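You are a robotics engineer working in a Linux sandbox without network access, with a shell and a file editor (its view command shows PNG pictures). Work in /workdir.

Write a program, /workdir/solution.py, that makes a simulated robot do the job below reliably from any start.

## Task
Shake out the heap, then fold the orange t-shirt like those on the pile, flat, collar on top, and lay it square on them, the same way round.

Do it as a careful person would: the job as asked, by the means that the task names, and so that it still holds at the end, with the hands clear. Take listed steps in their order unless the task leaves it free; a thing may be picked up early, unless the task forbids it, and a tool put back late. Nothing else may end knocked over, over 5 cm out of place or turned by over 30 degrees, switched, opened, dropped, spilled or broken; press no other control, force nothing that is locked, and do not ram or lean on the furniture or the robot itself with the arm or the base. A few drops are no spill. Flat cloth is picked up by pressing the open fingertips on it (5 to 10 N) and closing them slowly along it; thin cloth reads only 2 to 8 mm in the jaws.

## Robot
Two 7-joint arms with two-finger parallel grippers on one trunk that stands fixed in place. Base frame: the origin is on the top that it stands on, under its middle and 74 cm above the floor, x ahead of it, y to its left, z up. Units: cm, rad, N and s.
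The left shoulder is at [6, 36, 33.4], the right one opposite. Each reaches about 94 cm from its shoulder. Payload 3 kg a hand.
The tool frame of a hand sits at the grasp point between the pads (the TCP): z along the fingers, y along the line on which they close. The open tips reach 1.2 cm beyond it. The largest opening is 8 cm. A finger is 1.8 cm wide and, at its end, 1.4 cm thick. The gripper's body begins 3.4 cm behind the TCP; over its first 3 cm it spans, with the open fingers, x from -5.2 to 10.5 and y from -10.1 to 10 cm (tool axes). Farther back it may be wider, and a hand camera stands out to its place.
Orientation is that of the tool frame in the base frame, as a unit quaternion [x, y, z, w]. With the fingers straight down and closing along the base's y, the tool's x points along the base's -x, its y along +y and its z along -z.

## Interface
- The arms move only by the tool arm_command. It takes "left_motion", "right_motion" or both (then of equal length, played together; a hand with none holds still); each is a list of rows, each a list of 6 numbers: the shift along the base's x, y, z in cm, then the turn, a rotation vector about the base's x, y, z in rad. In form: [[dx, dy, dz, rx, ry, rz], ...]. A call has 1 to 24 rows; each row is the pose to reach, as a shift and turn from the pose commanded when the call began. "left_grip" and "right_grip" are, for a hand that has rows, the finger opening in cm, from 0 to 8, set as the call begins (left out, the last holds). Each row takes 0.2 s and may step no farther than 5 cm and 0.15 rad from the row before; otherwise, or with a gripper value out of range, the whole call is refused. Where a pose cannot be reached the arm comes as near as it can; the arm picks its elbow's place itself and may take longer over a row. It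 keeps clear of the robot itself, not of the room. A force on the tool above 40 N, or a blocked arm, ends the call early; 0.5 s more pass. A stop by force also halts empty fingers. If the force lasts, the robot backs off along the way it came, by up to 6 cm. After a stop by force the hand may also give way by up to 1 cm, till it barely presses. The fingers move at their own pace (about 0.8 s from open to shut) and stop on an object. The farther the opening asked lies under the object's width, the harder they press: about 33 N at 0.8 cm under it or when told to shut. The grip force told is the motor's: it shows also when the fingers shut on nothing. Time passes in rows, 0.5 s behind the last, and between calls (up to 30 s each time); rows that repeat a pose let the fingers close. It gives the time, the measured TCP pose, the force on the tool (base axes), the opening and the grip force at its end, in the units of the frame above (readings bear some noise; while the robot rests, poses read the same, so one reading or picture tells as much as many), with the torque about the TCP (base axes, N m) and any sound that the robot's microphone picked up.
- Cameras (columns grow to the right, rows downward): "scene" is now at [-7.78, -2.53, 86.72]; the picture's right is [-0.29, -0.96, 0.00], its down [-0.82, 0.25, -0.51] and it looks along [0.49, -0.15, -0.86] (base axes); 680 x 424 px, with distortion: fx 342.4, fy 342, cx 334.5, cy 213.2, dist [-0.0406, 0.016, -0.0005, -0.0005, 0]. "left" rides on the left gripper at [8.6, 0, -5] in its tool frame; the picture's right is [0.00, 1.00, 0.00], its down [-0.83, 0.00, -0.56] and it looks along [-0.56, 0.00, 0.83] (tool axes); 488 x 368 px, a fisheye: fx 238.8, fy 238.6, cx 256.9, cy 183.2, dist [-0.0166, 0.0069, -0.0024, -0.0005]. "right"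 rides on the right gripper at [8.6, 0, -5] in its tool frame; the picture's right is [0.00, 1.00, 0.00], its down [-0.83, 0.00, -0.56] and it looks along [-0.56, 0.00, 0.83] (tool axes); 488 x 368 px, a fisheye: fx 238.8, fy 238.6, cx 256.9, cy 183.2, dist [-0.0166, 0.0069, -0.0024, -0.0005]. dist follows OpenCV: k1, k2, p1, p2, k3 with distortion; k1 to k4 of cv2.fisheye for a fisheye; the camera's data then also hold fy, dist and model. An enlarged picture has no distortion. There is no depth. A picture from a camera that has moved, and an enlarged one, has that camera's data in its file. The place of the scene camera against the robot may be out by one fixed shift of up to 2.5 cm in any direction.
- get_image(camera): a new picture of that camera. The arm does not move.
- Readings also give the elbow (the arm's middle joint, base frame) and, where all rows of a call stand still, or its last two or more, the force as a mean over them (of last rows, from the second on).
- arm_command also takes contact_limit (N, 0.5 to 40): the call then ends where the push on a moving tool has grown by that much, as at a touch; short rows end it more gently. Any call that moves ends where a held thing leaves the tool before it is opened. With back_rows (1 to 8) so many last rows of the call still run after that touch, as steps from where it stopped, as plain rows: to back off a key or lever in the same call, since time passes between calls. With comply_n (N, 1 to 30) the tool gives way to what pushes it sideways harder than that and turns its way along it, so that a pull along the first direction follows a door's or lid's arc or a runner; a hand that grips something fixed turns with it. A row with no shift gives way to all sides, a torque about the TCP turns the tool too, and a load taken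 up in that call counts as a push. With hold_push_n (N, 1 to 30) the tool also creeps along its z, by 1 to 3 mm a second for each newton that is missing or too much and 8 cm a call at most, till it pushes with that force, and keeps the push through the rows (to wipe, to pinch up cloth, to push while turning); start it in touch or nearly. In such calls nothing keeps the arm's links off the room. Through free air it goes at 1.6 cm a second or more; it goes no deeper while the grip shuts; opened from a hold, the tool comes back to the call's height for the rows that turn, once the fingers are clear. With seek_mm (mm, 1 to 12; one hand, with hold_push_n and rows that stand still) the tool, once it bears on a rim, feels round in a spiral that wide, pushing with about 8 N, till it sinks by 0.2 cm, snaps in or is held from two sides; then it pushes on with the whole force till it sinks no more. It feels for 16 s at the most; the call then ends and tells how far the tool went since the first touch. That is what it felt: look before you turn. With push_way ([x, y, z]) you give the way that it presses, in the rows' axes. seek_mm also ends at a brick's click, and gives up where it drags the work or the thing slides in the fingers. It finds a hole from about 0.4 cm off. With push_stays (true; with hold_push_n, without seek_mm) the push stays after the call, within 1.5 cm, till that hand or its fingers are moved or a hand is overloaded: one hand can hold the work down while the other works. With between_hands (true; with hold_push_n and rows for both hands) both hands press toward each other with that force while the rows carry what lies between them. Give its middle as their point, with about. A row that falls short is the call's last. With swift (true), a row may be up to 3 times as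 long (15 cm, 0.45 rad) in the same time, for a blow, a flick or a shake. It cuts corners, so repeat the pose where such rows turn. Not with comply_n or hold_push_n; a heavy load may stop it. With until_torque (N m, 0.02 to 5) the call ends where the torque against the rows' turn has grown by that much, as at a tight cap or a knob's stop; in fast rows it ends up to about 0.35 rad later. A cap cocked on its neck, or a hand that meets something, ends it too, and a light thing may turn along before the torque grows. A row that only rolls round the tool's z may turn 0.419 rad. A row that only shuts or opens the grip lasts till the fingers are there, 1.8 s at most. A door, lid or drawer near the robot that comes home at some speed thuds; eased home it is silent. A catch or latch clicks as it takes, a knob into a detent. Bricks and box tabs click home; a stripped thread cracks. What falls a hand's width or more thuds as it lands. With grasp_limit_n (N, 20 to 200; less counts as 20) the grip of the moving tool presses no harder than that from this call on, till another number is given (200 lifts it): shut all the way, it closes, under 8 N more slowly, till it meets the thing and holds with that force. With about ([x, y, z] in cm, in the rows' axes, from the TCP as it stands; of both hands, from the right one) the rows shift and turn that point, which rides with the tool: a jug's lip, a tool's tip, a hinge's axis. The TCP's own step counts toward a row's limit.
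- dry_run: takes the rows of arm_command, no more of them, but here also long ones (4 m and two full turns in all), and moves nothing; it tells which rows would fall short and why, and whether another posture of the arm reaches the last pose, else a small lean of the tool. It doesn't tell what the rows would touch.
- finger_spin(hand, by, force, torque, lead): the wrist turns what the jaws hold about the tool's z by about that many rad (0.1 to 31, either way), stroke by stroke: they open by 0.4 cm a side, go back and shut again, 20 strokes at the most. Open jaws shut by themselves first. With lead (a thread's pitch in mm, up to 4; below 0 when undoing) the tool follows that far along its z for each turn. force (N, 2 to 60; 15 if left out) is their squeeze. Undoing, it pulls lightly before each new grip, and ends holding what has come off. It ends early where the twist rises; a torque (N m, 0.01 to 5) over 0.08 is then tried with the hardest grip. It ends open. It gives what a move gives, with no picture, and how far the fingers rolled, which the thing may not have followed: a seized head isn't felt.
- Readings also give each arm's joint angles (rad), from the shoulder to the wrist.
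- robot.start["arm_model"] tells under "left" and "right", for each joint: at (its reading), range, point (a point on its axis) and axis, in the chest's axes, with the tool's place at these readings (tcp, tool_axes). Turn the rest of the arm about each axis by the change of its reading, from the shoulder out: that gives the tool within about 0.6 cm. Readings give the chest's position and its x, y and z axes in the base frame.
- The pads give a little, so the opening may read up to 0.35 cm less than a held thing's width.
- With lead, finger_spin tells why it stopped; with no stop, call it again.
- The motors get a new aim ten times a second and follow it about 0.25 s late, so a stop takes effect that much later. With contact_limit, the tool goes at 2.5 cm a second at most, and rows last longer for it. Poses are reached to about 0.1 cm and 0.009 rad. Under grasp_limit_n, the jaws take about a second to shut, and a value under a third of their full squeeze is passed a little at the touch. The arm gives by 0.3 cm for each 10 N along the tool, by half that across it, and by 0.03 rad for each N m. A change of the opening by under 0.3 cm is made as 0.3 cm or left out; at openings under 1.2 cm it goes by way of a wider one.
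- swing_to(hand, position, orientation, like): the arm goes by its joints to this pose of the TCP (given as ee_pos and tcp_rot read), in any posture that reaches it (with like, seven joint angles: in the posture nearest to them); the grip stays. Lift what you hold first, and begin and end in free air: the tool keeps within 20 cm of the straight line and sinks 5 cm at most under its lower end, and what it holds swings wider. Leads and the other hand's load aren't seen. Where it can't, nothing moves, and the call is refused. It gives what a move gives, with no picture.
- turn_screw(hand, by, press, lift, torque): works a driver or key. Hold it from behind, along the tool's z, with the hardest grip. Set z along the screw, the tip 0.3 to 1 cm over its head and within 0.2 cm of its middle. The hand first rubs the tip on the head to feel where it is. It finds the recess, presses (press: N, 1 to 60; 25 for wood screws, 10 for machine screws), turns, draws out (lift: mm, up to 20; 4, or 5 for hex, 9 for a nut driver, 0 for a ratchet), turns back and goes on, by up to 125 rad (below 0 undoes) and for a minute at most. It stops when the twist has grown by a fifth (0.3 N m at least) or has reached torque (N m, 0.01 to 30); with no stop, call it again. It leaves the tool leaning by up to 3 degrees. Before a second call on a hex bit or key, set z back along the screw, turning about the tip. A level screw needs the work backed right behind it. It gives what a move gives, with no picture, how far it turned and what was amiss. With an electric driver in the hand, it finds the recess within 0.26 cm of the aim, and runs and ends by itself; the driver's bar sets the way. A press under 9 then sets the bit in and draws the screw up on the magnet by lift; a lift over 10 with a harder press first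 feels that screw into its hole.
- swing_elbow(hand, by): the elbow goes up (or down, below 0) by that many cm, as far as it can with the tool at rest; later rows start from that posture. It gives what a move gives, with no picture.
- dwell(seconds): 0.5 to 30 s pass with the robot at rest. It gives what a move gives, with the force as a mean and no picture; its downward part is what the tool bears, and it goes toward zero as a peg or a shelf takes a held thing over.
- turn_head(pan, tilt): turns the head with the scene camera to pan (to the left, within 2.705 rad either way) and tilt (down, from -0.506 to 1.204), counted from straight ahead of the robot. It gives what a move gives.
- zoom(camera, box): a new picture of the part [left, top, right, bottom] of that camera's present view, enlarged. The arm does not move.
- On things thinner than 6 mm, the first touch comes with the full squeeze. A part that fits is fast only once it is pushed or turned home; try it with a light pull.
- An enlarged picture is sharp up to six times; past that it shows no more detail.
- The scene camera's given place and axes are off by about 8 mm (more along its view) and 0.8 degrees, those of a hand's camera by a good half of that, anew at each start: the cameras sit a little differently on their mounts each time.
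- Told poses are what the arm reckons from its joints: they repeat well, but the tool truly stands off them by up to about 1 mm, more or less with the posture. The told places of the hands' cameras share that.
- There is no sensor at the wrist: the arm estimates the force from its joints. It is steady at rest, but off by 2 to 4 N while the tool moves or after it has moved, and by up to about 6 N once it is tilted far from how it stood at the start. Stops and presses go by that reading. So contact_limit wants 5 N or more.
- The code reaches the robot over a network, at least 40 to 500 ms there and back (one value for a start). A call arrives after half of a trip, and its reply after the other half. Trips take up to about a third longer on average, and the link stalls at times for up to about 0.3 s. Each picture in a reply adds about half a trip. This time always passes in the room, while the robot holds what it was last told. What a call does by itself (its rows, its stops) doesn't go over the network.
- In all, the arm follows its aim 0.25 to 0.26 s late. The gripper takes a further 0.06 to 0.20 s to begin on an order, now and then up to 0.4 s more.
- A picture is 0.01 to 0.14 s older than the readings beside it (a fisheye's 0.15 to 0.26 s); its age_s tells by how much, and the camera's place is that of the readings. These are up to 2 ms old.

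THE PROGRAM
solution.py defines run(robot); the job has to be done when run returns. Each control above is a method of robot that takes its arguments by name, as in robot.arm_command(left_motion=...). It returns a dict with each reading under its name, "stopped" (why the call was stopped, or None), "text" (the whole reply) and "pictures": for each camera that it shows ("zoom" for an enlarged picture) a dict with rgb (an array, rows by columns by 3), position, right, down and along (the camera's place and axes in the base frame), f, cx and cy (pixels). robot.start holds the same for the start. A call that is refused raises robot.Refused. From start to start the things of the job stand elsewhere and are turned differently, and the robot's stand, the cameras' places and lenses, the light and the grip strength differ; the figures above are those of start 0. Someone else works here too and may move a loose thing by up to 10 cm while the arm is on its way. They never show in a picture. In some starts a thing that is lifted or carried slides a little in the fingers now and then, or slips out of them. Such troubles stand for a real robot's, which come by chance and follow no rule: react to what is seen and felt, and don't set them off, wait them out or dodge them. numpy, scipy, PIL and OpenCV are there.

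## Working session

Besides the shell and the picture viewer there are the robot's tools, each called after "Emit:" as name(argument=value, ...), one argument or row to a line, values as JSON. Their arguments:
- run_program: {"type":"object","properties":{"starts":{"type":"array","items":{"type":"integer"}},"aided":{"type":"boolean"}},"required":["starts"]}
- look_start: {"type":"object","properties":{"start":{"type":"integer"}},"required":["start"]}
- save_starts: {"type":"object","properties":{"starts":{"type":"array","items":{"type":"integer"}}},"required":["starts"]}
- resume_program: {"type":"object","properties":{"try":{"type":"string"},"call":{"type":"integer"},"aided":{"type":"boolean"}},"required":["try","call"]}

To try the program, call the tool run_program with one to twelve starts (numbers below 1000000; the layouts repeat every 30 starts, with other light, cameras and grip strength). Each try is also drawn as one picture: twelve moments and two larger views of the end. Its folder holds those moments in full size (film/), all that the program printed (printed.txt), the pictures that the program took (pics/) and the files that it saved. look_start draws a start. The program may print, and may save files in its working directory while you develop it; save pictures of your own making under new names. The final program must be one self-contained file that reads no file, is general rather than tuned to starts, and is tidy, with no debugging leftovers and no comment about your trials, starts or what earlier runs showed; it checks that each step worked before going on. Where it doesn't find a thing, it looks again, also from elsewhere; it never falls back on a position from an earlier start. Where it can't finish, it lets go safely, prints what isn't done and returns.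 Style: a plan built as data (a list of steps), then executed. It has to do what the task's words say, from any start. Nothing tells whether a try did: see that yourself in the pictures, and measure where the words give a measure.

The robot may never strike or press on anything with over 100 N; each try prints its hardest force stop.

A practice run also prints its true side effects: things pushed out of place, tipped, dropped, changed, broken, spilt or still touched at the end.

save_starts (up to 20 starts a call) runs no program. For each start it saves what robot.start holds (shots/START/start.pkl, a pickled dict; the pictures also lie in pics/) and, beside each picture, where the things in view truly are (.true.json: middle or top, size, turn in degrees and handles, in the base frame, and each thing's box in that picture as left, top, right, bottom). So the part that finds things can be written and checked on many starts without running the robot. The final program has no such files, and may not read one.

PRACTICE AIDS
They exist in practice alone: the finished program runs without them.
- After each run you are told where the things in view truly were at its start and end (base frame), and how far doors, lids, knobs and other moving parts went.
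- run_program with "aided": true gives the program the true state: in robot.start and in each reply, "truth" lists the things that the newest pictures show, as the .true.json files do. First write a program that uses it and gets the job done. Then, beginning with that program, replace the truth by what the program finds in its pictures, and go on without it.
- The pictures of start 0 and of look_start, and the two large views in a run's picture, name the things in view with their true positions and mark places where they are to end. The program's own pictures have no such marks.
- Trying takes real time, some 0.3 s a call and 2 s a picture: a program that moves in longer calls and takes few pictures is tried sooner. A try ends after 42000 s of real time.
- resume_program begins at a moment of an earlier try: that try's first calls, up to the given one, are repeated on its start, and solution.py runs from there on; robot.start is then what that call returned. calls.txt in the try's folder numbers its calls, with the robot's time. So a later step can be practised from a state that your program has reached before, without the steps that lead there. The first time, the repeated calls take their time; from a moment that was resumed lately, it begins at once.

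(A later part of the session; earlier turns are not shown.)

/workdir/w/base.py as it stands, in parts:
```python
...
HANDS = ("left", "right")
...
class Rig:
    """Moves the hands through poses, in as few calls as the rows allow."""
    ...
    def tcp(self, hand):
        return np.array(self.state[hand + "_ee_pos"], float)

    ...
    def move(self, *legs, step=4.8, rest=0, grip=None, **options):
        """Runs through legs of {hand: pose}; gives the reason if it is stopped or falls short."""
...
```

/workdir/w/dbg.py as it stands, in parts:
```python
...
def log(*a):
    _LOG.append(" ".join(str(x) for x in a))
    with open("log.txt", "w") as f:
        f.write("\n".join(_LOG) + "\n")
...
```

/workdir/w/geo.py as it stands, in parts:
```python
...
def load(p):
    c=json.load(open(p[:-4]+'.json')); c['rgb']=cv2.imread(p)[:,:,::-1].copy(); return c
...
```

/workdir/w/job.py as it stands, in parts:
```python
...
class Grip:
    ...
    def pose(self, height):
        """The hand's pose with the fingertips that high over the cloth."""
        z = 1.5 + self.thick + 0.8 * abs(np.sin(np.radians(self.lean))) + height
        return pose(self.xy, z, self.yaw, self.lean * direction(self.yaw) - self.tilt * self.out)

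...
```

```bash
cd /workdir/w; sed -n 308,420p job.py; cat kin.py; cat mock1.py
```

```text
        self.go(along(0, 49), along(27, 37), {**along(49, 17), other: pose(start + 9 * way, 30, INWARD[other])})
        self.view = view = View([rig.picture(other)], self.region)
        if view.area < 20:
            raise Trouble("the trailing end is not in sight")
        _, grip = self.single_grip(view, [other], lambda p, out, sharp: -p @ way + 5 * sharp)
        show("trail", view.rgb, view.mask, [grip.xy])
        self.pinch({other: grip}, flat=False)
        self.lift()
        self.go(*(wide(HANG + (dx, 0), 46, -90, self.span) for dx in (0, 9, -5, 9, 0)), step=14.5, swift=True)
        self.lay(None)

    # ---- holding with both hands

    @staticmethod
    def raising(left, right):
        """The legs that raise the shirt from these two places till it hangs free."""
        angle, start = line_angle(left, right), (left + right)[:2] / 2
        return [wide(start + (HANG - start) * t, 14 + 32 * t, angle + (-90 - angle) * t,
                     norm(right - left) if t else norm((right - left)[:2])) for t in (0, 0.33, 0.67, 1)]

    def lift(self):
        """Raises the shirt between the hands and draws its upper edge taut."""
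        rig = self.rig
        span = norm(rig.tcp("right") - rig.tcp("left"))
        self.go(*self.raising(rig.tcp("left"), rig.tcp("right")))
        rig.move(wide(HANG, 46, -90, min(span + 24, 56)), step=1.0, contact_limit=6)
        self.check_hold()
        self.span = norm(rig.tcp("right") - rig.tcp("left")) - 1.5
        log("TAUT %.1f" % self.span)

    def lowest_tip(self):
        """How far the hanging shirt reaches down, and how far left of the middle it does so."""
        z, y = np.meshgrid(np.arange(46, 0, -1 / RES), np.arange(32, -32, -1 / RES), indexing="ij")
        spots = np.dstack([np.full(z.shape, HANG[0]), HANG[1] + y, z])
        rgb, seen = sample(self.rig.closeup(self.scene, spots[::20, ::20]), spots)
        cloth = largest(grow(grow(orange(rgb) & seen & (y < self.pile_side - HANG[1] - 6), 0.5), -0.5))
        show("face", rgb, cloth)
        if not cloth.any():
            return 0.0, 0.0
        low = z[cloth].min()
        return 45 - low, y[cloth & (z < low + 4)].mean()

    def draw_in(self, ends, inward):
        """The legs that lower the shirt beyond the far edge and draw it in against `inward`, nearly to `ends`."""
        middle, span = (ends["left"] + ends["right"]) / 2, norm(ends["right"] - ends["left"])
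        angle = line_angle(ends["left"], ends["right"])
        beyond = middle + inward * (self.far + 4 - min(p[0] for p in ends.values())) / inward[0]
        return [wide(np.array([self.far + 7, beyond[1]]), 38, -90, span), wide(beyond, 7, angle, span),
                wide(middle + 14 * inward, 5, angle, span)], angle

    def lay(self, hem_hand, by_shoulder=False):
        """Lays the hanging shirt on the table: folded at the held edge if that is one of its sides."""
        depth, offset = self.lowest_tip()
        log("HANG depth %.1f offset %.1f" % (depth, offset), hem_hand, by_shoulder)
        self.failed = []
        if hem_hand is None and depth > 33 and self.span > 30:
            hem_hand = "left" if offset < 0 else "right"
        if hem_hand and 25 < self.span < 39:
            self.lay_by_side(hem_hand, by_shoulder)
        else:
            self.lay_flat()

    def lay_flat(self):
        span = min(self.span, 48)
        y = max(-14 - span / 2, self.side + 4)
        right = np.array([6 + np.sqrt(max(24.5 ** 2 - (y + 36) ** 2, 14 ** 2)), y])
        ends = {"right": right, "left": right - span * direction(-79)}
        legs, angle = self.draw_in(ends, direction(0))
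        middle = (ends["left"] + ends["right"]) / 2
        self.go(*legs, wide(middle, 10, angle, span), wide(middle, 2.8, angle, span))
        self.held_line, self.laid = (ends["left"], ends["right"]), None
        self.survey(*self.let_go({h: (0, 0) for h in HANDS}))

    # ---- folding

    def crease(self, v):
        """How far from the shirt's middle a side is folded, at this distance from the hem."""
        return self.pile.width / 2 - 1.2 + 0.025 * v

    def fold_side(self, shape, side, held, creases, turns, tilts):
        """The legs that turn a side over; `held` gives each hand's spot of the shirt, first and last."""
        inward = -side * shape.axes[0]
        legs = []
        for turn in turns:
            leg = {}
            for h, (first, last, lands) in held.items():
                u, v = first + (last - first) * np.clip(turn / 90 - 1, 0, 1)
                past, z = arc(u - creases[h], turn, lands)
                leg[h] = reaching(h, shape.place((side * (creases[h] - past), v)), z, self.rig.at[h][3],
                                  -inward * tilts[h] * turn / 180)
            legs.append(leg)
        return legs

    def lay_by_side(self, hem_hand, by_shoulder):
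        """Draws the shirt, held by a hem corner and a sleeve, onto the table and folds that side over."""
        sleeve_hand = OTHER[hem_hand]
        if hem_hand == "right":
            shape, near, drag = Shape((self.far - 21.7, self.left_end - 20.8), 103.0), -1, direction(16)
        else:
            shape, near, drag = Shape((self.far - 22.8, self.left_end - 21.0), -90.0), 1, direction(-8)
        hem = np.array([12.3, 1.4])
        sleeve = hem + (5.2, np.sqrt((self.span - 0.7) ** 2 - 5.2 ** 2))
        landing = sleeve if by_shoulder else np.array([np.clip(self.span - 14, 17.5, 21.5), min(sleeve[1], 33)])
        ends = {hem_hand: shape.place(hem * (near, 1)), sleeve_hand: shape.place(sleeve * (near, 1))}
        inward = -near * shape.axes[0]
        legs, angle = self.draw_in(ends, drag)
        yaw = {"left": angle, "right": angle + 180}
        self.go(*legs, {h: reaching(h, ends[h] + gain * inward, z, yaw[h])
                        for h, gain, z in ((hem_hand, 0.8, 4.5), (sleeve_hand, 4.6, 13.0))})
        held = {hem_hand: (hem, hem, 2.9), sleeve_hand: (sleeve, landing, 3.4)}
        creases = {h: self.crease(spot[1]) for h, (spot, _, _) in held.items()}
        self.go(*self.fold_side(shape, near, held, creases, (90, 130, 180), {h: 20 for h in HANDS}), step=3.0)
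        self.laid, self.near, self.held_line = shape, near, (ends["left"], ends["right"])
import numpy as np,pickle
from scipy.spatial.transform import Rotation as Rot
from scipy.optimize import least_squares
M=pickle.load(open('/workdir/shots/0/start.pkl','rb'))['arm_model']
DOWN=Rot.from_quat([0,1,0,0])
def rod(a,t):
    K=np.array([[0,-a[2],a[1]],[a[2],0,-a[0]],[-a[1],a[0],0]]);return np.eye(3)+np.sin(t)*K+(1-np.cos(t))*K@K
def fk(h,q,full=False):
    m=M[h];R=np.eye(3);t=np.array([0,0,33.4]);pts=[];axs=[]
    for i in range(7):
        a=np.array(m['axis'][i]);a/=np.linalg.norm(a);p=np.array(m['point'][i])
        pts.append(R@p+t);axs.append(R@a)
        r=rod(a,q[i]-m['at'][i]); t=t+R@(p-r@p); R=R@r
    P=R@np.array(m['tcp'])+t; Q=R@np.array(m['tool_axes']).T
    return (P,Q,np.array(pts),np.array(axs)) if full else (P,Q)
def ik(h,p,R,q0=None,it=80):
    m=M[h];lo,hi=np.array(m['range']).T
    q=np.array(m['at'] if q0 is None else q0,float);Rm=R.as_matrix()
    for _ in range(it):
        P,Q,pts,axs=fk(h,q,True)
        e=np.r_[p-P,20*Rot.from_matrix(Rm@Q.T).as_rotvec()]
        if np.linalg.norm(e)<.02:break
        J=np.vstack([np.cross(axs,P-pts).T,20*axs.T])
        for _ in range(2):
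            dq=J.T@np.linalg.solve(J@J.T+4*np.eye(6),e)
            bad=((q<=lo+.03)&(dq<0))|((q>=hi-.03)&(dq>0)); J[:,bad]=0
        dq*=min(1,.3/np.abs(dq).max()); q=np.clip(q+dq,lo+.03,hi-.03)
    return q,np.linalg.norm(e)
def pose(yaw,tilt=0):
    # yaw: direction the camera looks toward (deg); tilt: fingers lean that way
    return Rot.from_euler('z',yaw,degrees=True)*Rot.from_euler('y',-tilt,degrees=True)*DOWN
if __name__=='__main__':
    for z in(1,20,45,62):
      for tilt in(-30,-15,0,20,45,70):
        ok=[]
        q=None
        for r in list(range(50,8,-2)):
            q,e=ik('right',np.array([6+r,-36,z]),pose(0,tilt),q)
            if e<.2: ok.append(r)
        q=None
        for r in list(range(50,100,2)):
            q,e=ik('right',np.array([6+r,-36,z]),pose(0,tilt),q)
            if e<.2: ok.append(r)
        print(z,tilt,min(ok),max(ok))
    for h,p in(('left',[40,5,10]),('right',[40,-30,10]),('right',[40,0,10]),('left',[40,-25,10])):
        q=None;o=[]
        for s in(1,-1):
            q=None
            for yaw in range(0,s*300,s*15):
                q,e=ik(h,np.array(p),pose(yaw),q)
                if e>.2 or abs(q[2])>.6:break
            o.append(yaw-s*15)
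        print(h,p,o)
import sys,pickle,numpy as np,os
from scipy.spatial.transform import Rotation as Rot
sys.path.insert(0,'/workdir/w')
import kin
class R:
    class Refused(Exception):pass
    def __init__(s,i):
        s.start=pickle.load(open(f'/workdir/shots/{i}/start.pkl','rb')); s.s=dict(s.start); s.q={h:np.array(s.s[h+'_joint angles']) for h in('left','right')}
    def get_image(s,camera):
        c=dict(s.start['pictures'][camera])
        if camera!='scene':
            Q=Rot.from_quat(s.s[camera+'_tcp_rot'])
            c['position']=np.array(s.s[camera+'_ee_pos'])+Q.apply([8.6,0,-5]); c['right']=Q.apply([0,1,0]); c['down']=Q.apply([-.83,0,-.5578]); c['along']=Q.apply([-.5578,0,.83])
        return {'pictures':{camera:c}}
    def zoom(s,**k): return {'pictures':{'zoom':s.start['pictures']['scene']}}
    def dry_run(s,**k): return {'text':'ok'}
    def turn_head(s,**k): return s.s
    def swing_to(s,**k): s.q[k['hand']]=np.array(k['like']); s.s=dict(s.s); s.s[k['hand']+'_joint angles']=k['like']; return s.s
    def arm_command(s,**k):
        s.s=dict(s.s); bad={}
        for h in('left','right'):
            if h+'_motion' in k:
                m=np.array(k[h+'_motion']); d=np.diff(np.vstack([np.zeros(6),m]),axis=0); f=3 if k.get('swift') else 1
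                assert len(m)<=24 and np.linalg.norm(d[:,:3],axis=1).max()<=5*f and np.linalg.norm(d[:,3:],axis=1).max()<=.15*f
                for row in m:
                    p=np.array(s.s[h+'_ee_pos'])+row[:3]; Q=Rot.from_rotvec(row[3:])*Rot.from_quat(s.s[h+'_tcp_rot'])
                    q=s.q[h].copy(); q[0]+=q[2]*.3; q[2]*=.7
                    s.q[h],e=kin.ik(h,p,Q,q); el=kin.fk(h,s.q[h],True)[2][3]
                    if e>.3 or el[0]<-14: bad[h]=(p.round(1).tolist(),round(e,1),round(el[0]))
                s.s[h+'_ee_pos']=p.round(2).tolist(); s.s[h+'_tcp_rot']=Q.as_quat().tolist(); n=len(m); s.s[h+'_elbow']=el; s.s[h+'_joint angles']=s.q[h]
        s.s['t']+=n*.2+.8; s.s['stopped']=None
        if bad: print('  bad t=%.1f'%s.s['t'],bad)
        return s.s
os.makedirs('/tmp/mk',exist_ok=True); os.chdir('/tmp/mk'); os.system('rm -f *.png')
exec(''.join(open('/workdir/w/'+f+'.py').read() for f in('dbg','base','job','fake')))
SHORT=len(sys.argv)<3
run(R(0),0,int(sys.argv[1]))
print('\n'.join(l[:170] for l in _LOG if not l.startswith('  ') and not l.startswith('PINCH')))
```

```bash
cd /workdir; ls runs | tail -30; python3 - <<'E'
import pickle,glob
p=sorted(glob.glob('shots/*/start.pkl'))
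print(len(p))
s=pickle.load(open(p[0],'rb'))
print(s.keys())
import pprint
pprint.pprint(s['arm_model'],width=200)
for f in p:
    s=pickle.load(open(f,'rb'))
    print(f.split('/')[1], s['left_ee_pos'], s['left_joint angles'], s['right_ee_pos'], s['right_joint angles'])
E
```

```text
008_start2
009_start0
009_start1
009_start3
009_start4
009_start6
009_start9
010_start0
010_start1
010_start13
010_start15
010_start2
010_start20
010_start3
010_start4
010_start5
010_start6
010_start7
010_start9
011_start0
012_start0
012_start1
012_start15
012_start2
012_start23
012_start3
012_start4
012_start6
012_start7
012_start9
30
dict_keys(['stopped', 'text', 't', 'left_ee_pos', 'left_tcp_rot', 'left_ft_force', 'left_ft_torque', 'left_width', 'left_grasp_force', 'left_joint angles', 'left_elbow', 'right_ee_pos', 'right_tcp_rot', 'right_ft_force', 'right_ft_torque', 'right_width', 'right_grasp_force', 'right_joint angles', 'right_elbow', 'chest position', 'chest axes', 'head pan, tilt', 'pictures', 'arm_model'])
{'left': {'at': [0.6442, 0.35448, 0.09844, 1.60151, -0.03543, 1.18735, 0.75102],
          'axis': [[0.0, 0.0, -1.0], [0.6005, 0.7996, 0.0], [-0.2775, 0.2084, -0.9379], [0.6713, 0.7404, -0.0341], [-0.6785, 0.6323, 0.3739], [0.6814, 0.7319, -0.0013], [0.0007, 0.0011, 1.0]],
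          'point': [[6.0, 36.0, 0.0], [6.0, 36.0, 0.0], [14.77, 29.41, 29.64], [20.44, 24.14, 26.79], [48.95, -2.02, 20.08], [48.95, -2.02, 20.08], [55.39, -8.03, 9.38]],
          'range': [[-2.86234, 2.86234], [-1.72788, 1.72788], [-2.86234, 2.86234], [0.10472, 3.03687], [-2.86234, 2.86234], [-0.57596, 3.12414], [-3.64774, 2.07694]],
          'slides': [False, False, False, False, False, False, False],
          'tcp': [55.38, -8.04, -0.62],
          'tool_axes': [[-1.0, -0.0013, 0.0007], [-0.0013, 1.0, -0.0011], [-0.0007, -0.0011, -1.0]]},
 'right': {'at': [-0.18169, -0.61715, 0.03665, 2.79689, 0.02583, 0.96133, -0.16668],
           'axis': [[0.0, 0.0, 1.0], [0.1807, 0.9835, 0.0], [-0.5692, 0.1046, 0.8155], [0.1512, 0.9883, -0.0212], [0.8088, -0.136, -0.5722], [0.1658, 0.9862, 0.0], [0.0004, -0.0001, -1.0]],
           'point': [[6.0, -36.0, 0.0], [6.0, -36.0, 0.0], [-11.99, -32.7, 25.77], [-5.32, -33.61, 30.55], [30.43, -39.41, 15.34], [30.43, -39.41, 15.34], [39.11, -40.87, 4.64]],
           'range': [[-2.86234, 2.86234], [-1.72788, 1.72788], [-2.86234, 2.86234], [0.10472, 3.03687], [-2.86234, 2.86234], [-0.57596, 3.12414], [-3.64774, 2.07694]],
           'slides': [False, False, False, False, False, False, False],
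           'tcp': [39.11, -40.87, -5.36],
           'tool_axes': [[-1.0, 0.0, -0.0004], [0.0, 1.0, -0.0001], [0.0004, -0.0001, -1.0]]}}
0 [55.37, -8.05, 32.78] [0.644, 0.354, 0.098, 1.602, -0.035, 1.187, 0.75] [39.12, -40.87, 28.07] [-0.182, -0.618, 0.037, 2.798, 0.026, 0.962, -0.166]
1 [60.96, -10.41, 28.15] [0.648, 0.588, 0.073, 1.356, -0.044, 1.199, 0.723] [45.49, -49.29, 29.85] [-0.339, -0.356, 0.014, 2.539, 0.005, 0.958, -0.328]
10 [55.31, -8.77, 28.4] [0.71, 0.4, 0.033, 1.646, -0.014, 1.096, 0.747] [35.3, -38.47, 29.01] [-0.122, -0.799, 0.037, 2.882, 0.033, 1.061, -0.11]
11 [54.95, -10.67, 34.41] [0.681, 0.398, 0.099, 1.494, -0.038, 1.253, 0.785] [35.32, -50.03, 26.28] [-0.03, -0.677, -0.443, 2.84, -0.335, 0.956, -0.185]
12 [53.87, -5.53, 31.86] [0.656, 0.271, 0.065, 1.747, -0.019, 1.126, 0.728] [44.37, -50.42, 32.14] [-0.361, -0.407, 0.002, 2.522, 0.0, 1.026, -0.361]
13 [58.96, -3.85, 26.22] [0.576, 0.41, 0.08, 1.688, -0.037, 1.044, 0.667] [39.85, -54.06, 28.31] [-0.52, -0.443, 0.03, 2.658, 0.016, 0.925, -0.504]
14 [56.9, -10.05, 27.35] [0.74, 0.475, -0.005, 1.557, 0.003, 1.11, 0.733] [35.98, -52.2, 33.06] [-0.503, -0.656, 0.005, 2.688, 0.003, 1.11, -0.499]
15 [51.99, -1.42, 33.98] [0.62, 0.129, 0.066, 1.885, -0.009, 1.127, 0.689] [34.61, -44.86, 30.15] [0.059, -0.836, -0.353, 2.838, -0.288, 1.122, -0.056]
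16 [54.91, -2.66, 35.55] [0.595, 0.213, 0.08, 1.731, -0.019, 1.197, 0.681] [37.12, -56.26, 27.96] [-0.611, -0.48, 0.035, 2.698, 0.019, 0.923, -0.593]
17 [60.59, -0.38, 28.13] [0.506, 0.37, 0.094, 1.698, -0.04, 1.073, 0.611] [42.09, -52.97, 36.71] [-0.438, -0.483, -0.002, 2.466, 0.0, 1.161, -0.44]
18 [54.99, -10.82, 30.49] [0.723, 0.422, 0.049, 1.557, -0.021, 1.162, 0.775] [38.92, -54.75, 28.79] [-0.546, -0.466, 0.028, 2.663, 0.016, 0.946, -0.529]
19 [60.77, -7.19, 26.33] [0.62, 0.522, 0.061, 1.51, -0.033, 1.112, 0.686] [38.23, -43.7, 28.98] [-0.26, -0.644, 0.026, 2.789, 0.019, 0.997, -0.251]
2 [55.86, -0.88, 29.06] [0.572, 0.253, 0.07, 1.845, -0.019, 1.044, 0.649] [42.1, -55.21, 28.01] [-0.504, -0.354, 0.016, 2.59, 0.005, 0.908, -0.496]
20 [48.45, -1.49, 33.66] [0.651, 0.054, 0.075, 1.99, -0.005, 1.098, 0.726] [34.46, -42.16, 32.74] [-0.248, -0.853, 0.031, 2.813, 0.028, 1.18, -0.232]
21 [47.92, -7.59, 35.82] [0.066, 0.215, 0.801, 1.801, -0.164, 1.194, 0.916] [46.53, -51.82, 28.98] [-0.391, -0.286, 0.017, 2.498, 0.007, 0.929, -0.377]
22 [62.7, -8.45, 25.73] [0.602, 0.613, 0.086, 1.379, -0.052, 1.155, 0.695] [36.96, -56.76, 30.25] [-0.604, -0.508, 0.012, 2.658, 0.007, 0.993, -0.597]
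23 [54.34, -3.67, 28.89] [0.623, 0.269, 0.07, 1.827, -0.021, 1.045, 0.7] [39.76, -42.38, 26.78] [-0.236, -0.562, 0.051, 2.793, 0.035, 0.909, -0.215]
24 [58.37, -6.33, 31.38] [0.606, 0.403, 0.089, 1.566, -0.037, 1.176, 0.702] [41.44, -44.67, 28.16] [-0.26, -0.504, 0.021, 2.71, 0.014, 0.937, -0.248]
25 [58.25, -3.4, 36.38] [0.583, 0.312, 0.075, 1.569, -0.023, 1.26, 0.66] [33.33, -41.54, 35.61] [-0.182, -0.916, -0.014, 2.772, -0.014, 1.286, -0.187]
26 [61.3, -2.99, 34.65] [0.541, 0.398, 0.089, 1.489, -0.037, 1.257, 0.635] [44.97, -51.82, 26.27] [-0.401, -0.288, 0.017, 2.578, 0.005, 0.852, -0.391]
27 [59.99, -7.49, 28.8] [0.614, 0.489, 0.079, 1.499, -0.042, 1.155, 0.7] [32.75, -44.15, 34.48] [-0.075, -0.927, -0.19, 2.796, -0.161, 1.265, -0.143]
28 [55.36, -5.18, 34.21] [0.565, 0.286, 0.147, 1.667, -0.045, 1.192, 0.723] [47.83, -50.32, 30.53] [-0.353, -0.284, 0.023, 2.454, 0.01, 0.974, -0.333]
29 [52.38, -3.16, 32.3] [0.607, 0.185, 0.099, 1.855, -0.021, 1.101, 0.716] [46.38, -48.52, 30.34] [-0.311, -0.342, 0.009, 2.515, 0.003, 0.97, -0.304]
3 [48.55, -1.38, 33.66] [0.644, 0.052, 0.079, 1.993, -0.003, 1.096, 0.724] [37.2, -41.8, 36.13] [-0.162, -0.768, -0.019, 2.679, -0.014, 1.23, -0.171]
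4 [55.53, -7.18, 30.59] [0.651, 0.353, 0.077, 1.66, -0.03, 1.129, 0.735] [37.04, -38.48, 28.33] [-0.103, -0.716, 0.026, 2.852, 0.017, 1.005, -0.094]
5 [56.46, -4.65, 26.9] [0.599, 0.358, 0.089, 1.749, -0.037, 1.035, 0.7] [41.39, -54.29, 30.84] [-0.497, -0.429, 0.019, 2.578, 0.009, 0.993, -0.485]
6 [55.58, -6.61, 35.06] [0.649, 0.316, 0.072, 1.599, -0.023, 1.229, 0.724] [43.28, -54.31, 26.61] [-0.487, -0.311, 0.03, 2.59, 0.012, 0.86, -0.464]
7 [48.47, -2.93, 36.5] [0.672, 0.061, 0.072, 1.906, -0.003, 1.173, 0.749] [44.38, -47.1, 27.03] [-0.302, -0.368, 0.021, 2.63, 0.01, 0.88, -0.288]
8 [55.31, -8.53, 29.59] [0.661, 0.386, 0.086, 1.637, -0.035, 1.121, 0.756] [39.75, -56.97, 27.63] [-0.583, -0.386, 0.028, 2.628, 0.012, 0.899, -0.567]
9 [55.84, -4.09, 34.5] [0.564, 0.272, 0.127, 1.676, -0.037, 1.196, 0.702] [31.06, -41.45, 36.42] [0.04, -1.033, -0.202, 2.791, -0.176, 1.377, -0.028]
```

```bash
cd /workdir/runs; head -30 012_start15/log.txt | cut -c1-200; echo; ls 012_start15; head -5 012_start15/calls.txt | cut -c1-400
```

```text
  t=3.2 l [45.01, 10.05, 20.03] w8.02 F[-1.6, 1.0, 0.2] e12 q0.1 r [37.99, -37.99, 20.04] w8.02 F[-1.6, 0.8, -1.0] e-2 q-0.7 8s  
  t=5.9 l [44.98, 7.95, 1.81] w3.99 F[-2.2, 1.3, -0.4] e24 q0.0 r [38.0, -38.01, 1.75] w3.99 F[-0.9, 0.2, 0.7] e23 q-0.2 7s {'left_grip': 4.0, 'right_grip': 4.0} 
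  t=7.2 l [45.01, 7.96, 1.23] w4.03 F[-2.7, 2.1, 6.3] e24 q0.0 r [38.0, -38.0, 1.37] w3.99 F[-1.7, 3.4, 2.7] e24 q-0.2 6s {'hold_push_n': 7} 
  t=8.4 l [45.0, 7.98, 1.23] w0.00 F[-0.9, 1.0, 5.4] e24 q0.0 r [38.01, -38.0, 1.37] w0.00 F[-1.4, 3.4, 2.5] e24 q-0.2 6s {'left_grip': 0.0, 'right_grip': 0.0, 'hold_push_n': 7} 
  t=11.6 l [44.94, 10.0, 24.75] w0.00 F[-2.6, -0.1, 1.2] e10 q0.1 r [37.93, -38.01, 24.97] w0.00 F[-1.1, 0.5, -0.6] e-1 q-2.1 11s  
CASE 3
  t=13.8 l [34.98, 2.05, 42.08] w8.00 F[-1.3, 0.7, 1.1] e2 q0.2 r [36.09, -30.03, 41.93] w8.00 F[-2.7, -0.2, 0.9] e-4 q-2.5 7s  
  t=17.2 l [36.0, 24.95, 40.0] w8.00 F[-2.8, -0.3, -0.8] e-5 q0.0 r [36.09, -30.05, 41.93] w8.00 F[-2.2, -0.4, 0.9] e-4 q-2.5 12s  
  t=19.5 l [49.99, 25.05, 40.07] w8.00 F[-3.5, -1.7, -1.0] e6 q-0.0 r [36.07, -30.02, 41.94] w8.00 F[-2.3, -0.5, 2.2] e-4 q-2.5 8s  
pile [39.  37.1] 5.0 18.4 x 22.4 way -25 print 35.4 fill 1.00 jut 0.1
  show 1 pile
table 55.5 -42.6 left_end 14.0
STEP spread
  t=22.5 l [35.15, 1.94, 41.83] w8.00 F[-2.4, 0.0, -0.6] e2 q0.2 r [36.05, -30.01, 42.01] w8.00 F[-1.6, 0.5, 2.2] e-4 q-2.5 10s  
ROUND t=22 area 0.88 matched 106 spilt 0 angle -90 middle [32.5 -8. ] laid [32.5 -8. ]
  show 2 survey
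folded? face_down True print 0.0 cover 1.00 off [4.7 4.6 4.5 4.4 4.3 4.3 4.2 4.1 4.  3.9 3.8] {'hem': 0.3, 'sleeve': 0.6, 'shoulder': 0.2}
options [(10.8, 'left', True), (8.6, 'left', False), (3.8, None, False), (3.3, None, False), (2.3, None, False), (1.7, None, False)]
  DRY 15 every row is in reach
  show 3 pair
  t=25.3 l [46.45, 11.1, 14.05] w4.00 F[-1.9, 0.7, -0.6] e11 q0.0 r [51.06, -21.27, 13.969999999999999] w4.00 F[0.2, 0.1, -0.4] e6 q-1.7 10s {'left_grip': 4.0, 'right_grip': 4.0} 
  show 4 close
  aim left [0. 0.] 0.00
  show 5 close
  aim right [0. 0.] 0.00
  t=27.3 l [46.42, 11.05, 1.7899999999999991] w4.00 F[-3.6, 0.3, 0.2] e18 q0.0 r [51.2, -21.21, 1.8399999999999999] w4.00 F[-0.6, 0.2, 0.9] e7 q-1.5 7s  
  t=28.5 l [46.4, 11.07, 1.8000000000000007] w4.00 F[-3.3, 0.4, 0.3] e18 q0.0 r [51.2, -21.2, 1.8399999999999999] w4.00 F[-0.6, 0.0, 1.0] e7 q-1.5 3s {'hold_push_n': 7} 
  t=29.7 l [46.4, 11.07, 1.8000000000000007] w0.40 F[-3.4, 0.6, 0.2] e18 q0.0 r [51.2, -21.2, 1.8399999999999999] w0.40 F[-1.7, 0.1, 2.0] e7 q-1.5 4s {'left_grip': 0.0, 'right_grip': 0.0, 'hold_push_n
PINCH {'left': ([46.5, 11.1], 2.1, -90, 0, 0.4), 'right': ([51.2, -21.3], 1.3, 41, 0, 0.4)}
  t=33.8 l [43.95, 3.28, 45.97] w0.40 F[-1.8, -0.6, -1.9] e8 q0.1 r [43.93, -29.37, 46.03] w0.40 F[-1.9, 0.2, 0.4] e6 q-2.4 11s  

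calls.txt
d01_pile.png
d02_survey.png
d03_pair.png
d04_close.png
d05_close.png
d06_face.png
d07_survey.png
d08_pair.png
d09_close.png
d10_close.png
d11_face.png
d12_survey.png
d13_pair.png
d14_close.png
d15_close.png
d16_face.png
d17_survey.png
d18_pair.png
d19_close.png
d20_close.png
d21_face.png
d22_survey.png
d23_pair.png
d24_close.png
d25_close.png
d26_face.png
d27_survey.png
d28_pair.png
d29_close.png
d30_close.png
d31_face.png
d32_survey.png
d33_pair.png
d34_close.png
d35_close.png
d36_face.png
d37_survey.png
d38_pair.png
d39_close.png
d40_close.png
d41_face.png
d42_survey.png
d43_pair.png
d44_close.png
d45_close.png
d46_face.png
d47_survey.png
d48_pair.png
d49_close.png
d50_close.png
d51_face.png
d52_survey.png
d53_pair.png
d54_close.png
d55_close.png
d56_face.png
d57_survey.png
d58_pair.png
d59_close.png
d60_close.png
d61_face.png
film
film.png
log.txt
pics
printed.txt
solution.py
1 3.2 s arm_command
2 5.9 s arm_command
3 7.2 s arm_command
4 8.4 s arm_command
5 11.6 s arm_command
```

```bash
cd /workdir/runs; cat 012_start1/log.txt | sed -e 's/F\[[^]]*\]//g' | cut -c1-190 | tail -62
```

```text
  aim right [0. 0.] 0.00
  t=24.9 l [48.4, 9.35, 1.8000000000000007] w4.00  e21 q0.3 r [51.66, -23.35, 1.7899999999999991] w4.00  e20 q-0.1 8s  
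  t=26.1 l [48.38, 9.33, 1.8100000000000005] w4.00  e21 q0.3 r [51.64, -23.33, 1.7899999999999991] w4.00  e20 q-0.1 4s {'hold_push_n': 7} 
  t=27.8 l [48.38, 9.33, 1.8000000000000007] w0.40  e21 q0.3 r [51.64, -23.33, 1.7899999999999991] w0.40  e20 q-0.1 4s {'left_grip': 0.0, 'right_grip': 0.0, 'hold_push_n': 7} 
PINCH {'left': ([48.4, 9.3], 1.3, -28, 0, 0.4), 'right': ([51.6, -23.4], 2.1, 103, 0, 0.4)}
  t=32.0 l [44.02, 3.48, 45.99] w0.40  e7 q0.4 r [43.97, -29.44, 46.0] w0.40  e-2 q-0.1 10s  
  t=32.9 l [43.99, 4.31, 46.04] w0.40  e7 q0.4 r [43.98, -30.36, 46.04] w0.40  e-2 q-0.1 3s {'contact_limit': 6} 
  t=33.8 l [44.03, 5.3, 46.0] w0.40  e6 q0.4 r [44.05, -31.35, 46.05] w0.40  e-2 q-0.1 2s {'contact_limit': 6} 
  t=34.7 l [43.93, 6.28, 45.95] w0.40  e6 q0.4 r [44.04, -32.33, 46.03] w0.40  e-2 q-0.1 3s {'contact_limit': 6} 
TAUT 37.1
  show 6 face
HANG depth 44.8 offset -4.7 right True
  t=41.2 l [17.68, -0.65, 13.030000000000001] w0.40  e-1 q0.6 r [27.0, -35.46, 4.5] w0.40  e2 q-0.2 15s  
  t=43.3 l [30.68, 2.38, 3.41] w0.40  e14 q0.4 r [35.51, -33.52, 2.91] w0.40  e11 q-0.1 5s  
  t=45.7 l [30.57, 2.3, 3.380000000000001] w4.00  e14 q0.4 r [35.48, -33.52, 2.8900000000000006] w4.00  e11 q-0.1 4s {'left_grip': 4.0, 'right_grip': 4.0} 
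  t=48.6 l [35.02, 2.01, 42.04] w4.00  e1 q0.3 r [35.99, -30.03, 42.03] w4.00  e-10 q0.0 6s  
ROUND t=49 area 0.77 matched 101 spilt 0 angle 103 middle [ 33.8 -13.8] laid [ 33.8 -13.8]
  show 7 survey
folded? face_down True print 0.0 cover 1.00 off [0.8 0.7 0.6 0.5 0.4 0.4 0.3 0.1 0.1 0.1 0. ] {'hem': 0.2, 'sleeve': 0.0, 'shoulder': 0.1}
STEP fold_far_side
  t=51.9 l [48.94, 3.6, 14.010000000000002] w4.00  e16 q0.3 r [51.64, -29.35, 13.95] w4.00  e11 q-0.1 10s {'left_grip': 4.0, 'right_grip': 4.0} 
  show 8 close
  aim left [0. 0.] 0.01
  show 9 close
  aim right [0. 0.] 0.00
  t=54.1 l [48.86, 3.59, 1.7699999999999996] w4.00  e23 q0.3 r [51.57, -29.34, 1.7799999999999994] w4.00  e20 q-0.1 8s  
  t=55.3 l [48.86, 3.62, 1.7799999999999994] w4.00  e23 q0.3 r [51.56, -29.34, 1.8000000000000007] w4.00  e20 q-0.1 4s {'hold_push_n': 7} 
  t=56.8 l [48.86, 3.62, 1.7799999999999994] w0.40  e23 q0.3 r [51.56, -29.34, 1.8000000000000007] w0.40  e20 q-0.1 4s {'left_grip': 0.0, 'right_grip': 0.0, 'hold_push_n': 7} 
PINCH {'left': ([48.9, 3.6], 1.3, -28, 0, 0.4), 'right': ([51.6, -29.4], 2.1, 103, 0, 0.4)}
FAR {'left': (array([17.58297447, 34.3395371 ]), array([17.58297447, 34.3395371 ]), 3.8), 'right': (array([12.23600554,  1.30972315]), array([12.23600554,  1.30972315]), 3.0)} {'left': np.fl
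  t=61.9 l [32.81, -0.39, 3.8000000000000007] w0.40  e14 q0.4 r [43.16, -31.93, 3.039999999999999] w0.40  e13 q1.4 14s  
  t=63.2 l [32.82, -0.37, 3.789999999999999] w4.00  e14 q0.4 r [43.17, -31.91, 3.0299999999999994] w4.00  e13 q1.4 4s {'left_grip': 4.0, 'right_grip': 4.0} 
  t=65.7 l [32.14, 2.57, 13.120000000000001] w4.00  e4 q0.4 r [39.72, -32.7, 11.66] w4.00  e13 q1.0 7s  
  OFF {'left': [35.0, 2.0, 42.0, -90.0, 0.0, 0.0], 'right': [36.0, -30.0, 42.0, 90.0, 0.0, 0.0]} t: 65.7 | left_ee_pos: [32.14, 2.57, 22.12] | left_tcp_rot: [0.238, 0.97, 0.023, 0.049] | lef
  t=66.6 l [32.5, 2.5, 16.34] w4.00  e3 q0.4 r [39.73, -32.68, 11.71] w4.00  e13 q1.0 3s  
  OFF {'left': [35.0, 2.0, 42.0, -90.0, 0.0, 0.0], 'right': [36.0, -30.0, 42.0, 90.0, 0.0, 0.0]} t: 66.6 | left_ee_pos: [32.5, 2.5, 25.34] | left_tcp_rot: [0.295, 0.954, 0.024, 0.042] | left
  t=67.4 l [32.81, 2.49, 19.55] w4.00  e2 q0.3 r [39.74, -32.68, 11.79] w4.00  e12 q1.0 2s  
  OFF {'left': [35.0, 2.0, 42.0, -90.0, 0.0, 0.0], 'right': [36.0, -30.0, 42.0, 90.0, 0.0, 0.0]} t: 67.4 | left_ee_pos: [32.81, 2.49, 28.55] | left_tcp_rot: [0.355, 0.934, 0.021, 0.034] | le
  t=68.5 l [32.76, 2.46, 24.979999999999997] w4.00  e1 q0.3 r [39.74, -32.68, 11.780000000000001] w4.00  e12 q1.0 3s  
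  t=69.4 l [32.78, 2.46, 24.939999999999998] w4.00  e1 q0.3 r [39.74, -32.68, 11.780000000000001] w4.00  e12 q1.0 2s  
  OFF {'right': [40.0, -33.0, 25.0, 103.0, 0.0, 0.0]} t: 69.4 | left_ee_pos: [32.78, 2.46, 33.94] | left_tcp_rot: [0.354, 0.935, 0.001, -0.002] | left_ft_force: [0.8, -0.6, -1.5] | left_ft_t
  t=70.3 l [32.78, 2.46, 24.950000000000003] w4.00  e1 q0.3 r [39.61, -32.65, 11.91] w4.00  e12 q1.0 2s  
  OFF {'right': [40.0, -33.0, 25.0, 103.0, 0.0, 0.0]} t: 70.3 | left_ee_pos: [32.78, 2.46, 33.95] | left_tcp_rot: [0.354, 0.935, 0.001, -0.002] | left_ft_force: [0.6, -0.4, -1.3] | left_ft_t
  t=71.2 l [32.79, 2.46, 24.950000000000003] w4.00  e1 q0.3 r [39.6, -32.64, 11.89] w4.00  e12 q0.9 2s  
  OFF {'right': [40.0, -33.0, 25.0, 103.0, 0.0, 0.0]} t: 71.2 | left_ee_pos: [32.79, 2.46, 33.95] | left_tcp_rot: [0.354, 0.935, 0.001, -0.002] | left_ft_force: [1.0, -0.5, -1.1] | left_ft_t
  t=72.0 l [33.12, 2.42, 27.450000000000003] w4.00  e1 q0.2 r [39.61, -32.67, 12.0] w4.00  e12 q0.9 2s  
  OFF {'left': [35.0, 2.0, 42.0, -90.0, 0.0, 0.0], 'right': [36.0, -30.0, 42.0, 90.0, 0.0, 0.0]} t: 72.0 | left_ee_pos: [33.12, 2.42, 36.45] | left_tcp_rot: [0.411, 0.912, 0.002, 0.002] | le
  t=72.9 l [33.37, 2.33, 29.240000000000002] w4.00  e1 q0.2 r [39.61, -32.66, 12.11] w4.00  e12 q0.9 2s  
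  OFF {'left': [35.0, 2.0, 42.0, -90.0, 0.0, 0.0], 'right': [36.0, -30.0, 42.0, 90.0, 0.0, 0.0]} t: 72.9 | left_ee_pos: [33.37, 2.33, 38.24] | left_tcp_rot: [0.45, 0.893, 0.002, 0.002] | lef
  t=73.8 l [33.56, 2.28, 30.64] w4.00  e1 q0.2 r [39.48, -32.66, 12.190000000000001] w4.00  e12 q0.9 3s  
  OFF {'left': [35.0, 2.0, 42.0, -90.0, 0.0, 0.0], 'right': [36.0, -30.0, 42.0, 90.0, 0.0, 0.0]} t: 73.8 | left_ee_pos: [33.56, 2.28, 39.64] | left_tcp_rot: [0.482, 0.876, 0.0, -0.002] | lef
SWING left
MEASURE strip [ 36.8 -13.2] 103 18.1 x 42.3 fill 1.00 jut 0.1
  show 10 strip
STEP fold_in_half
  t=78.9 l [41.2, -5.16, 38.37] w4.00  e5 q1.0 r [38.79, -33.0, 14.0] w4.00  e9 q0.7 16s {'right_grip': 4.0, 'left_grip': 4.0} 
  OFF {'left': [48.0, -31.0, 14.0, -167.0, 16.0, 4.0], 'right': [35.0, -34.0, 14.0, 13.0, -6.0, 0.0]} t: 78.9 | left_ee_pos: [41.2, -5.16, 47.37] | left_tcp_rot: [0.807, 0.589, -0.016, 0.052
  t=80.1 l [44.35, -8.77, 36.43] w4.00  e11 q1.1 r [38.41, -33.27, 14.96] w4.00  e7 q0.7 4s  
  OFF {'left': [48.0, -31.0, 14.0, -167.0, 16.0, 4.0], 'right': [35.0, -34.0, 14.0, 13.0, -6.0, 0.0]} t: 80.1 | left_ee_pos: [44.35, -8.77, 45.43] | left_tcp_rot: [0.849, 0.523, -0.012, 0.07
  t=81.1 l [45.58, -10.25, 35.69] w4.00  e13 q1.1 r [38.2, -33.43, 15.440000000000001] w4.00  e6 q0.7 3s  
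  OFF {'left': [48.0, -31.0, 14.0, -167.0, 16.0, 4.0], 'right': [35.0, -34.0, 14.0, 13.0, -6.0, 0.0]} t: 81.1 | left_ee_pos: [45.58, -10.25, 44.69] | left_tcp_rot: [0.863, 0.497, -0.012, 0.0
END a hand fell short of its pose
```

```bash
cd /workdir/w; cat > k2.py <<'E'
import numpy as np,pickle,kin
from scipy.spatial.transform import Rotation as Rot
np.set_printoptions(precision=2,suppress=True,linewidth=170)
s=pickle.load(open('/workdir/shots/15/start.pkl','rb'))
h='right';q=np.array(s[h+'_joint angles']);p=np.r_[s[h+'_ee_pos'],0]
for g in [(38,-38,20,90),(38,-38,1.4,90),(38,-38,25,90),(36,-30,51,90)]:
    g=np.array(g,float)
    for t in np.linspace(0,1,13)[1:]:
        x=p+(g-p)*t
        q,e=kin.ik(h,x[:3],kin.pose(x[3]),q)
    print(g,q,round(e,2),kin.fk(h,q,True)[2][3]); p=g
E
python3 k2.py; grep -h "fall short" /workdir/runs/*/log.txt | cut -c1-330 | sort | uniq | head -8; grep -ho "} [a-zA-Z].*$" /workdir/runs/012_*/log.txt | grep -v "^} t:" | cut -c1-150| sort | uniq -c | sort -rn | head
```

```text
[ 38. -38.  20.  90.] [ 0.52 -0.59 -0.69  2.92 -0.53  0.77 -1.25] 0.0 [ -2.   -46.68  63.22]
[ 38.  -38.    1.4  90. ] [ 0.32  0.35 -0.12  2.78  1.15  0.04 -2.52] 0.01 [ 23.84 -31.17  60.34]
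[ 38. -38.  25.  90.] [ 0.52 -0.73 -0.64  2.86 -0.5   0.97 -1.25] 0.0 [ -5.58 -48.36  61.34]
[ 36. -30.  51.  90.] [ 0.66 -0.82 -0.28  2.29 -0.21  1.65 -1.12] 0.0 [ -6.57 -48.74  60.73]
clash 1.9s {'stopped': None, 'text': 'left hand would fall short: row 4 (row 4: the arm would meet the other arm; short by 2.9 cm and 0.0 rad; another posture of the arm reaches the last pose)\nright hand would fall short: row 4 (row 4: the arm would meet the other arm; short by 3.2 cm and 0.0 rad; another posture of the arm rea
f13 2.2s {'stopped': None, 'text': 'left hand would fall short: row 3, 4 (row 3: the arm would meet the other arm; short by 2.3 cm and 0.087 rad; another posture of the arm reaches the last pose)\nright hand would fall short: row 4 (row 4: the arm would meet the other arm; short by 6.6 cm and 0.384 rad; another posture of the ar
f1b 1.6s {'stopped': None, 'text': 'left hand would fall short: row 3 (row 3: the arm would meet the other arm; short by 6.0 cm and 0.349 rad; another posture of the arm reaches the last pose)', 'left hand would fall short': 'row 3 (row 3: the arm would meet the other arm; short by 6.0 cm and 0.349 rad; another posture of the ar
far 1.2s {'stopped': None, 'text': 'left hand would fall short: row 3, 4 (row 3: the arm is stretched; short by 5.0 cm and 0.0 rad; no clear posture reaches the last pose from here)', 'left hand would fall short': 'row 3, 4 (row 3: the arm is stretched; short by 5.0 cm and 0.0 rad; no clear posture reaches the last pose from her
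post 1.0s {'stopped': None, 'text': "left hand would fall short: row 4 (row 4: the arm would meet the robot's body; short by 3.0 cm and 0.0 rad; no clear posture reaches the last pose from here; it does with the tool turned by [0.0, 0.524, 0.0] rad about the base axes)", 'left hand would fall short': "row 4 (row 4: the arm would
wall 0.9s {'stopped': None, 'text': 'right hand would fall short: row 3, 4 (row 3: joint 4 at its end (1 is at the shoulder); short by 10.4 cm and 0.0 rad; no clear posture reaches the last pose from here; it does with the tool turned by [-0.262, 0.0, 0.0] rad about the base axes)', 'right hand would fall short': 'row 3, 4 (row 
      1 } stopped in row 2 (right hand): the arm was blocked (upper arm on something outside); the commanded pose is now the measured one
      1 } stopped in row 12 (right hand): the arm was blocked; the commanded pose is now the measured one
      1 } stopped in row 1 (right hand): the force on the tool passed its limit at 50 N (the readings are from after the stop); the commanded pose is now the 
      1 } stopped in row 1 (right hand): the force on the tool passed its limit at 42 N (the readings are from after the stop); the commanded pose is now the 
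      1 } stopped in row 1 (right hand): the force on the tool passed its limit at 41 N (the readings are from after the stop); the commanded pose is now the 
      1 } stopped in row 1 (left hand): the force on the tool passed its limit at 40 N (the readings are from after the stop); the commanded pose is now the m
```

```bash
cd /workdir/w; cat > e2.py <<'E'
import pickle, time
def run(robot):
    rig = Rig(robot); data = []; rng = np.random.default_rng(int(abs(robot.start["left_ee_pos"][0]) * 100))
    J = lambda: {h: list(rig.state[h + "_joint angles"]) for h in HANDS}
    def step(legs, n):
        rows = rig.rows(legs, HANDS, 4.8, 0.13)
        while rows:
            q0 = J(); st = rig.move(*rows[:n], step=4.81)
            data.append(("rows", q0, rows[:n], J(), st, rig.state["text"][-300:])); rows = rows[n:]
            if st: log(rig.state["text"][-300:]); break
    def elbow(h, by):
        q0 = J(); t0 = rig.state["t"]; p0 = rig.tcp(h)
        try:
            rig.state = robot.swing_elbow(hand=h, by=by)
            log("ELBOW", h, by, q0[h], "->", J()[h], "dt %.1f" % (rig.state["t"] - t0), (rig.tcp(h) - p0).round(2), rig.state["stopped"], rig.state["text"][:60].replace("\n", "|"), "...", rig.state["text"][-150:].replace("\n", "|"))
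        except robot.Refused as e:
            log("ELBOW refused", h, e)
        data.append(("elbow", q0, (h, by), J()))
    P = lambda l, r: {"left": pose(l[:2], *l[2:]), "right": pose(r[:2], *r[2:])}
    step([P((42, 8, 20, -90), (38, -40, 20, 90)), P((42, 8, 5, -90), (38, -40, 4, 90)), P((42, 8, 25, -90), (38, -40, 25, 90)), P((35, 2, 42, -90), (36, -30, 42, 90))], 2)
    for h in HANDS: elbow(h, 20)
    for k in range(5):
        l = (rng.uniform(32, 52), rng.uniform(0, 8), rng.uniform(8, 30), rng.uniform(-150, 0)); r = (rng.uniform(38, 52), rng.uniform(-42, -30), rng.uniform(10, 30), rng.uniform(0, 150))
        step([P(l, r)], 3)
        if k % 2:
            for h in HANDS: elbow(h, 20)
    pickle.dump(data, open("data.pkl", "wb"))
E
cat dbg.py base.py e2.py > ../solution.py
```

```text
(no output)
```

Emit:
run_program(
  starts=[15,11,0,21,9,1],
  aided=true,
)

```text
start 15: the program ran to its end; ended at 45 s after 38 calls; force stops 0; side effects: none; picture: runs/013_start15/film.png
truly, at the start (base frame, cm): orange t-shirt middle [39.2, -17.7, 2.7], its own corners (two of the hem, then the upper outer ends) [[38.5, -17.0, 0.1], [40.2, -22.6, 0.1], [41.2, -26.4, 0.2], [36.8, -8.9, 0.1]], the middle of its top edge [35.7, -27.8, 0.3], 24% lying open
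truly, at the end (base frame, cm): orange t-shirt middle [39.2, -17.7, 2.7], its own corners (two of the hem, then the upper outer ends) [[38.5, -17.0, 0.1], [40.2, -22.6, 0.1], [41.2, -26.4, 0.2], [36.8, -8.9, 0.1]], the middle of its top edge [35.7, -27.8, 0.3], 24% lying open; folded orange t-shirt middle [32.5, 31.6, 3.9], turned 106.0 degrees; folded orange t-shirt middle [31.6, 30.4, 1.8], turned 103.0 degrees; shirt board middle [32.1, 31.0, 0.4], turned 104.0 degrees

start 11: the program ran to its end; ended at 46 s after 35 calls; force stops 0; side effects: none; picture: runs/013_start11/film.png
truly, at the start (base frame, cm): orange t-shirt middle [39.3, -18.4, 2.8], its own corners (two of the hem, then the upper outer ends) [[35.3, -13.1, 0.2], [32.4, -21.8, 0.2], [33.1, -25.8, 0.1], [40.7, -9.2, 0.1]], the middle of its top edge [45.9, -26.1, 0.2], 20% lying open
truly, at the end (base frame, cm): orange t-shirt middle [39.3, -18.4, 2.8], its own corners (two of the hem, then the upper outer ends) [[35.3, -13.1, 0.2], [32.4, -21.8, 0.2], [33.1, -25.8, 0.1], [40.7, -9.2, 0.1]], the middle of its top edge [45.9, -26.1, 0.2], 20% lying open; folded orange t-shirt middle [28.7, 25.5, 3.9], turned 87.0 degrees; folded orange t-shirt middle [27.7, 25.5, 1.8], turned 84.0 degrees; shirt board middle [28.2, 25.0, 0.4], turned 86.0 degrees

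start 0: the program ran to its end; ended at 37 s after 36 calls; force stops 0; side effects: none; picture: runs/013_start0/film.png
truly, at the start (base frame, cm): orange t-shirt middle [39.4, -17.6, 2.7], its own corners (two of the hem, then the upper outer ends) [[38.8, -16.8, 0.1], [39.7, -22.6, 0.1], [40.3, -26.6, 0.2], [38.2, -8.5, 0.1]], the middle of its top edge [34.6, -27.2, 0.3], 24% lying open
truly, at the end (base frame, cm): orange t-shirt middle [39.4, -17.6, 2.7], its own corners (two of the hem, then the upper outer ends) [[38.8, -16.8, 0.1], [39.7, -22.6, 0.1], [40.3, -26.6, 0.2], [38.2, -8.5, 0.1]], the middle of its top edge [34.6, -27.2, 0.3], 24% lying open; folded orange t-shirt middle [34.1, 33.7, 3.9], turned 83.0 degrees; folded orange t-shirt middle [33.1, 34.1, 1.8], turned 80.0 degrees; shirt board middle [33.6, 33.3, 0.4], turned 82.0 degrees

start 21: the program ran to its end; ended at 40 s after 37 calls; force stops 0; side effects: none; picture: runs/013_start21/film.png
truly, at the start (base frame, cm): orange t-shirt middle [40.8, -18.9, 2.8], its own corners (two of the hem, then the upper outer ends) [[46.6, -15.9, 0.2], [38.5, -11.6, 0.2], [34.5, -11.7, 0.1], [49.7, -21.8, 0.1]], the middle of its top edge [32.1, -24.2, 0.2], 21% lying open
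truly, at the end (base frame, cm): orange t-shirt middle [40.8, -18.9, 2.8], its own corners (two of the hem, then the upper outer ends) [[46.6, -15.9, 0.2], [38.5, -11.6, 0.2], [34.5, -11.7, 0.1], [49.7, -21.8, 0.1]], the middle of its top edge [32.1, -24.2, 0.2], 21% lying open; folded orange t-shirt middle [38.2, 32.8, 3.9], turned 95.0 degrees; folded orange t-shirt middle [36.9, 32.1, 1.8], turned 92.0 degrees; shirt board middle [37.7, 32.3, 0.4], turned 94.0 degrees

start 9: the program ran to its end; ended at 53 s after 41 calls; force stops 0; side effects: none; picture: runs/013_start9/film.png
truly, at the start (base frame, cm): orange t-shirt middle [40.5, -17.8, 2.7], its own corners (two of the hem, then the upper outer ends) [[40.5, -16.7, 0.1], [37.8, -21.9, 0.1], [35.8, -25.4, 0.2], [45.0, -9.8, 0.1]], the middle of its top edge [30.9, -22.4, 0.3], 25% lying open
truly, at the end (base frame, cm): orange t-shirt middle [40.5, -17.8, 2.7], its own corners (two of the hem, then the upper outer ends) [[40.5, -16.7, 0.1], [37.8, -21.9, 0.1], [35.8, -25.4, 0.2], [45.0, -9.8, 0.1]], the middle of its top edge [30.9, -22.4, 0.3], 25% lying open; folded orange t-shirt middle [34.1, 29.9, 3.9], turned 94.0 degrees; folded orange t-shirt middle [32.9, 29.2, 1.8], turned 91.0 degrees; shirt board middle [33.6, 29.4, 0.4], turned 93.0 degrees

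start 1: the program ran to its end; ended at 51 s after 44 calls; force stops 0; side effects: none; picture: runs/013_start1/film.png
truly, at the start (base frame, cm): orange t-shirt middle [40.8, -19.8, 2.8], its own corners (two of the hem, then the upper outer ends) [[46.9, -22.1, 0.2], [44.7, -13.1, 0.2], [41.9, -10.2, 0.1], [44.5, -28.3, 0.1]], the middle of its top edge [31.0, -16.9, 0.2], 20% lying open
truly, at the end (base frame, cm): orange t-shirt middle [40.8, -19.8, 2.8], its own corners (two of the hem, then the upper outer ends) [[46.9, -22.1, 0.2], [44.7, -13.1, 0.2], [41.9, -10.2, 0.1], [44.5, -28.3, 0.1]], the middle of its top edge [31.0, -16.9, 0.2], 20% lying open; folded orange t-shirt middle [39.0, 30.2, 3.9], turned 90.0 degrees; folded orange t-shirt middle [38.0, 29.9, 1.8], turned 88.0 degrees; shirt board middle [38.5, 29.7, 0.4], turned 89.0 degrees
```

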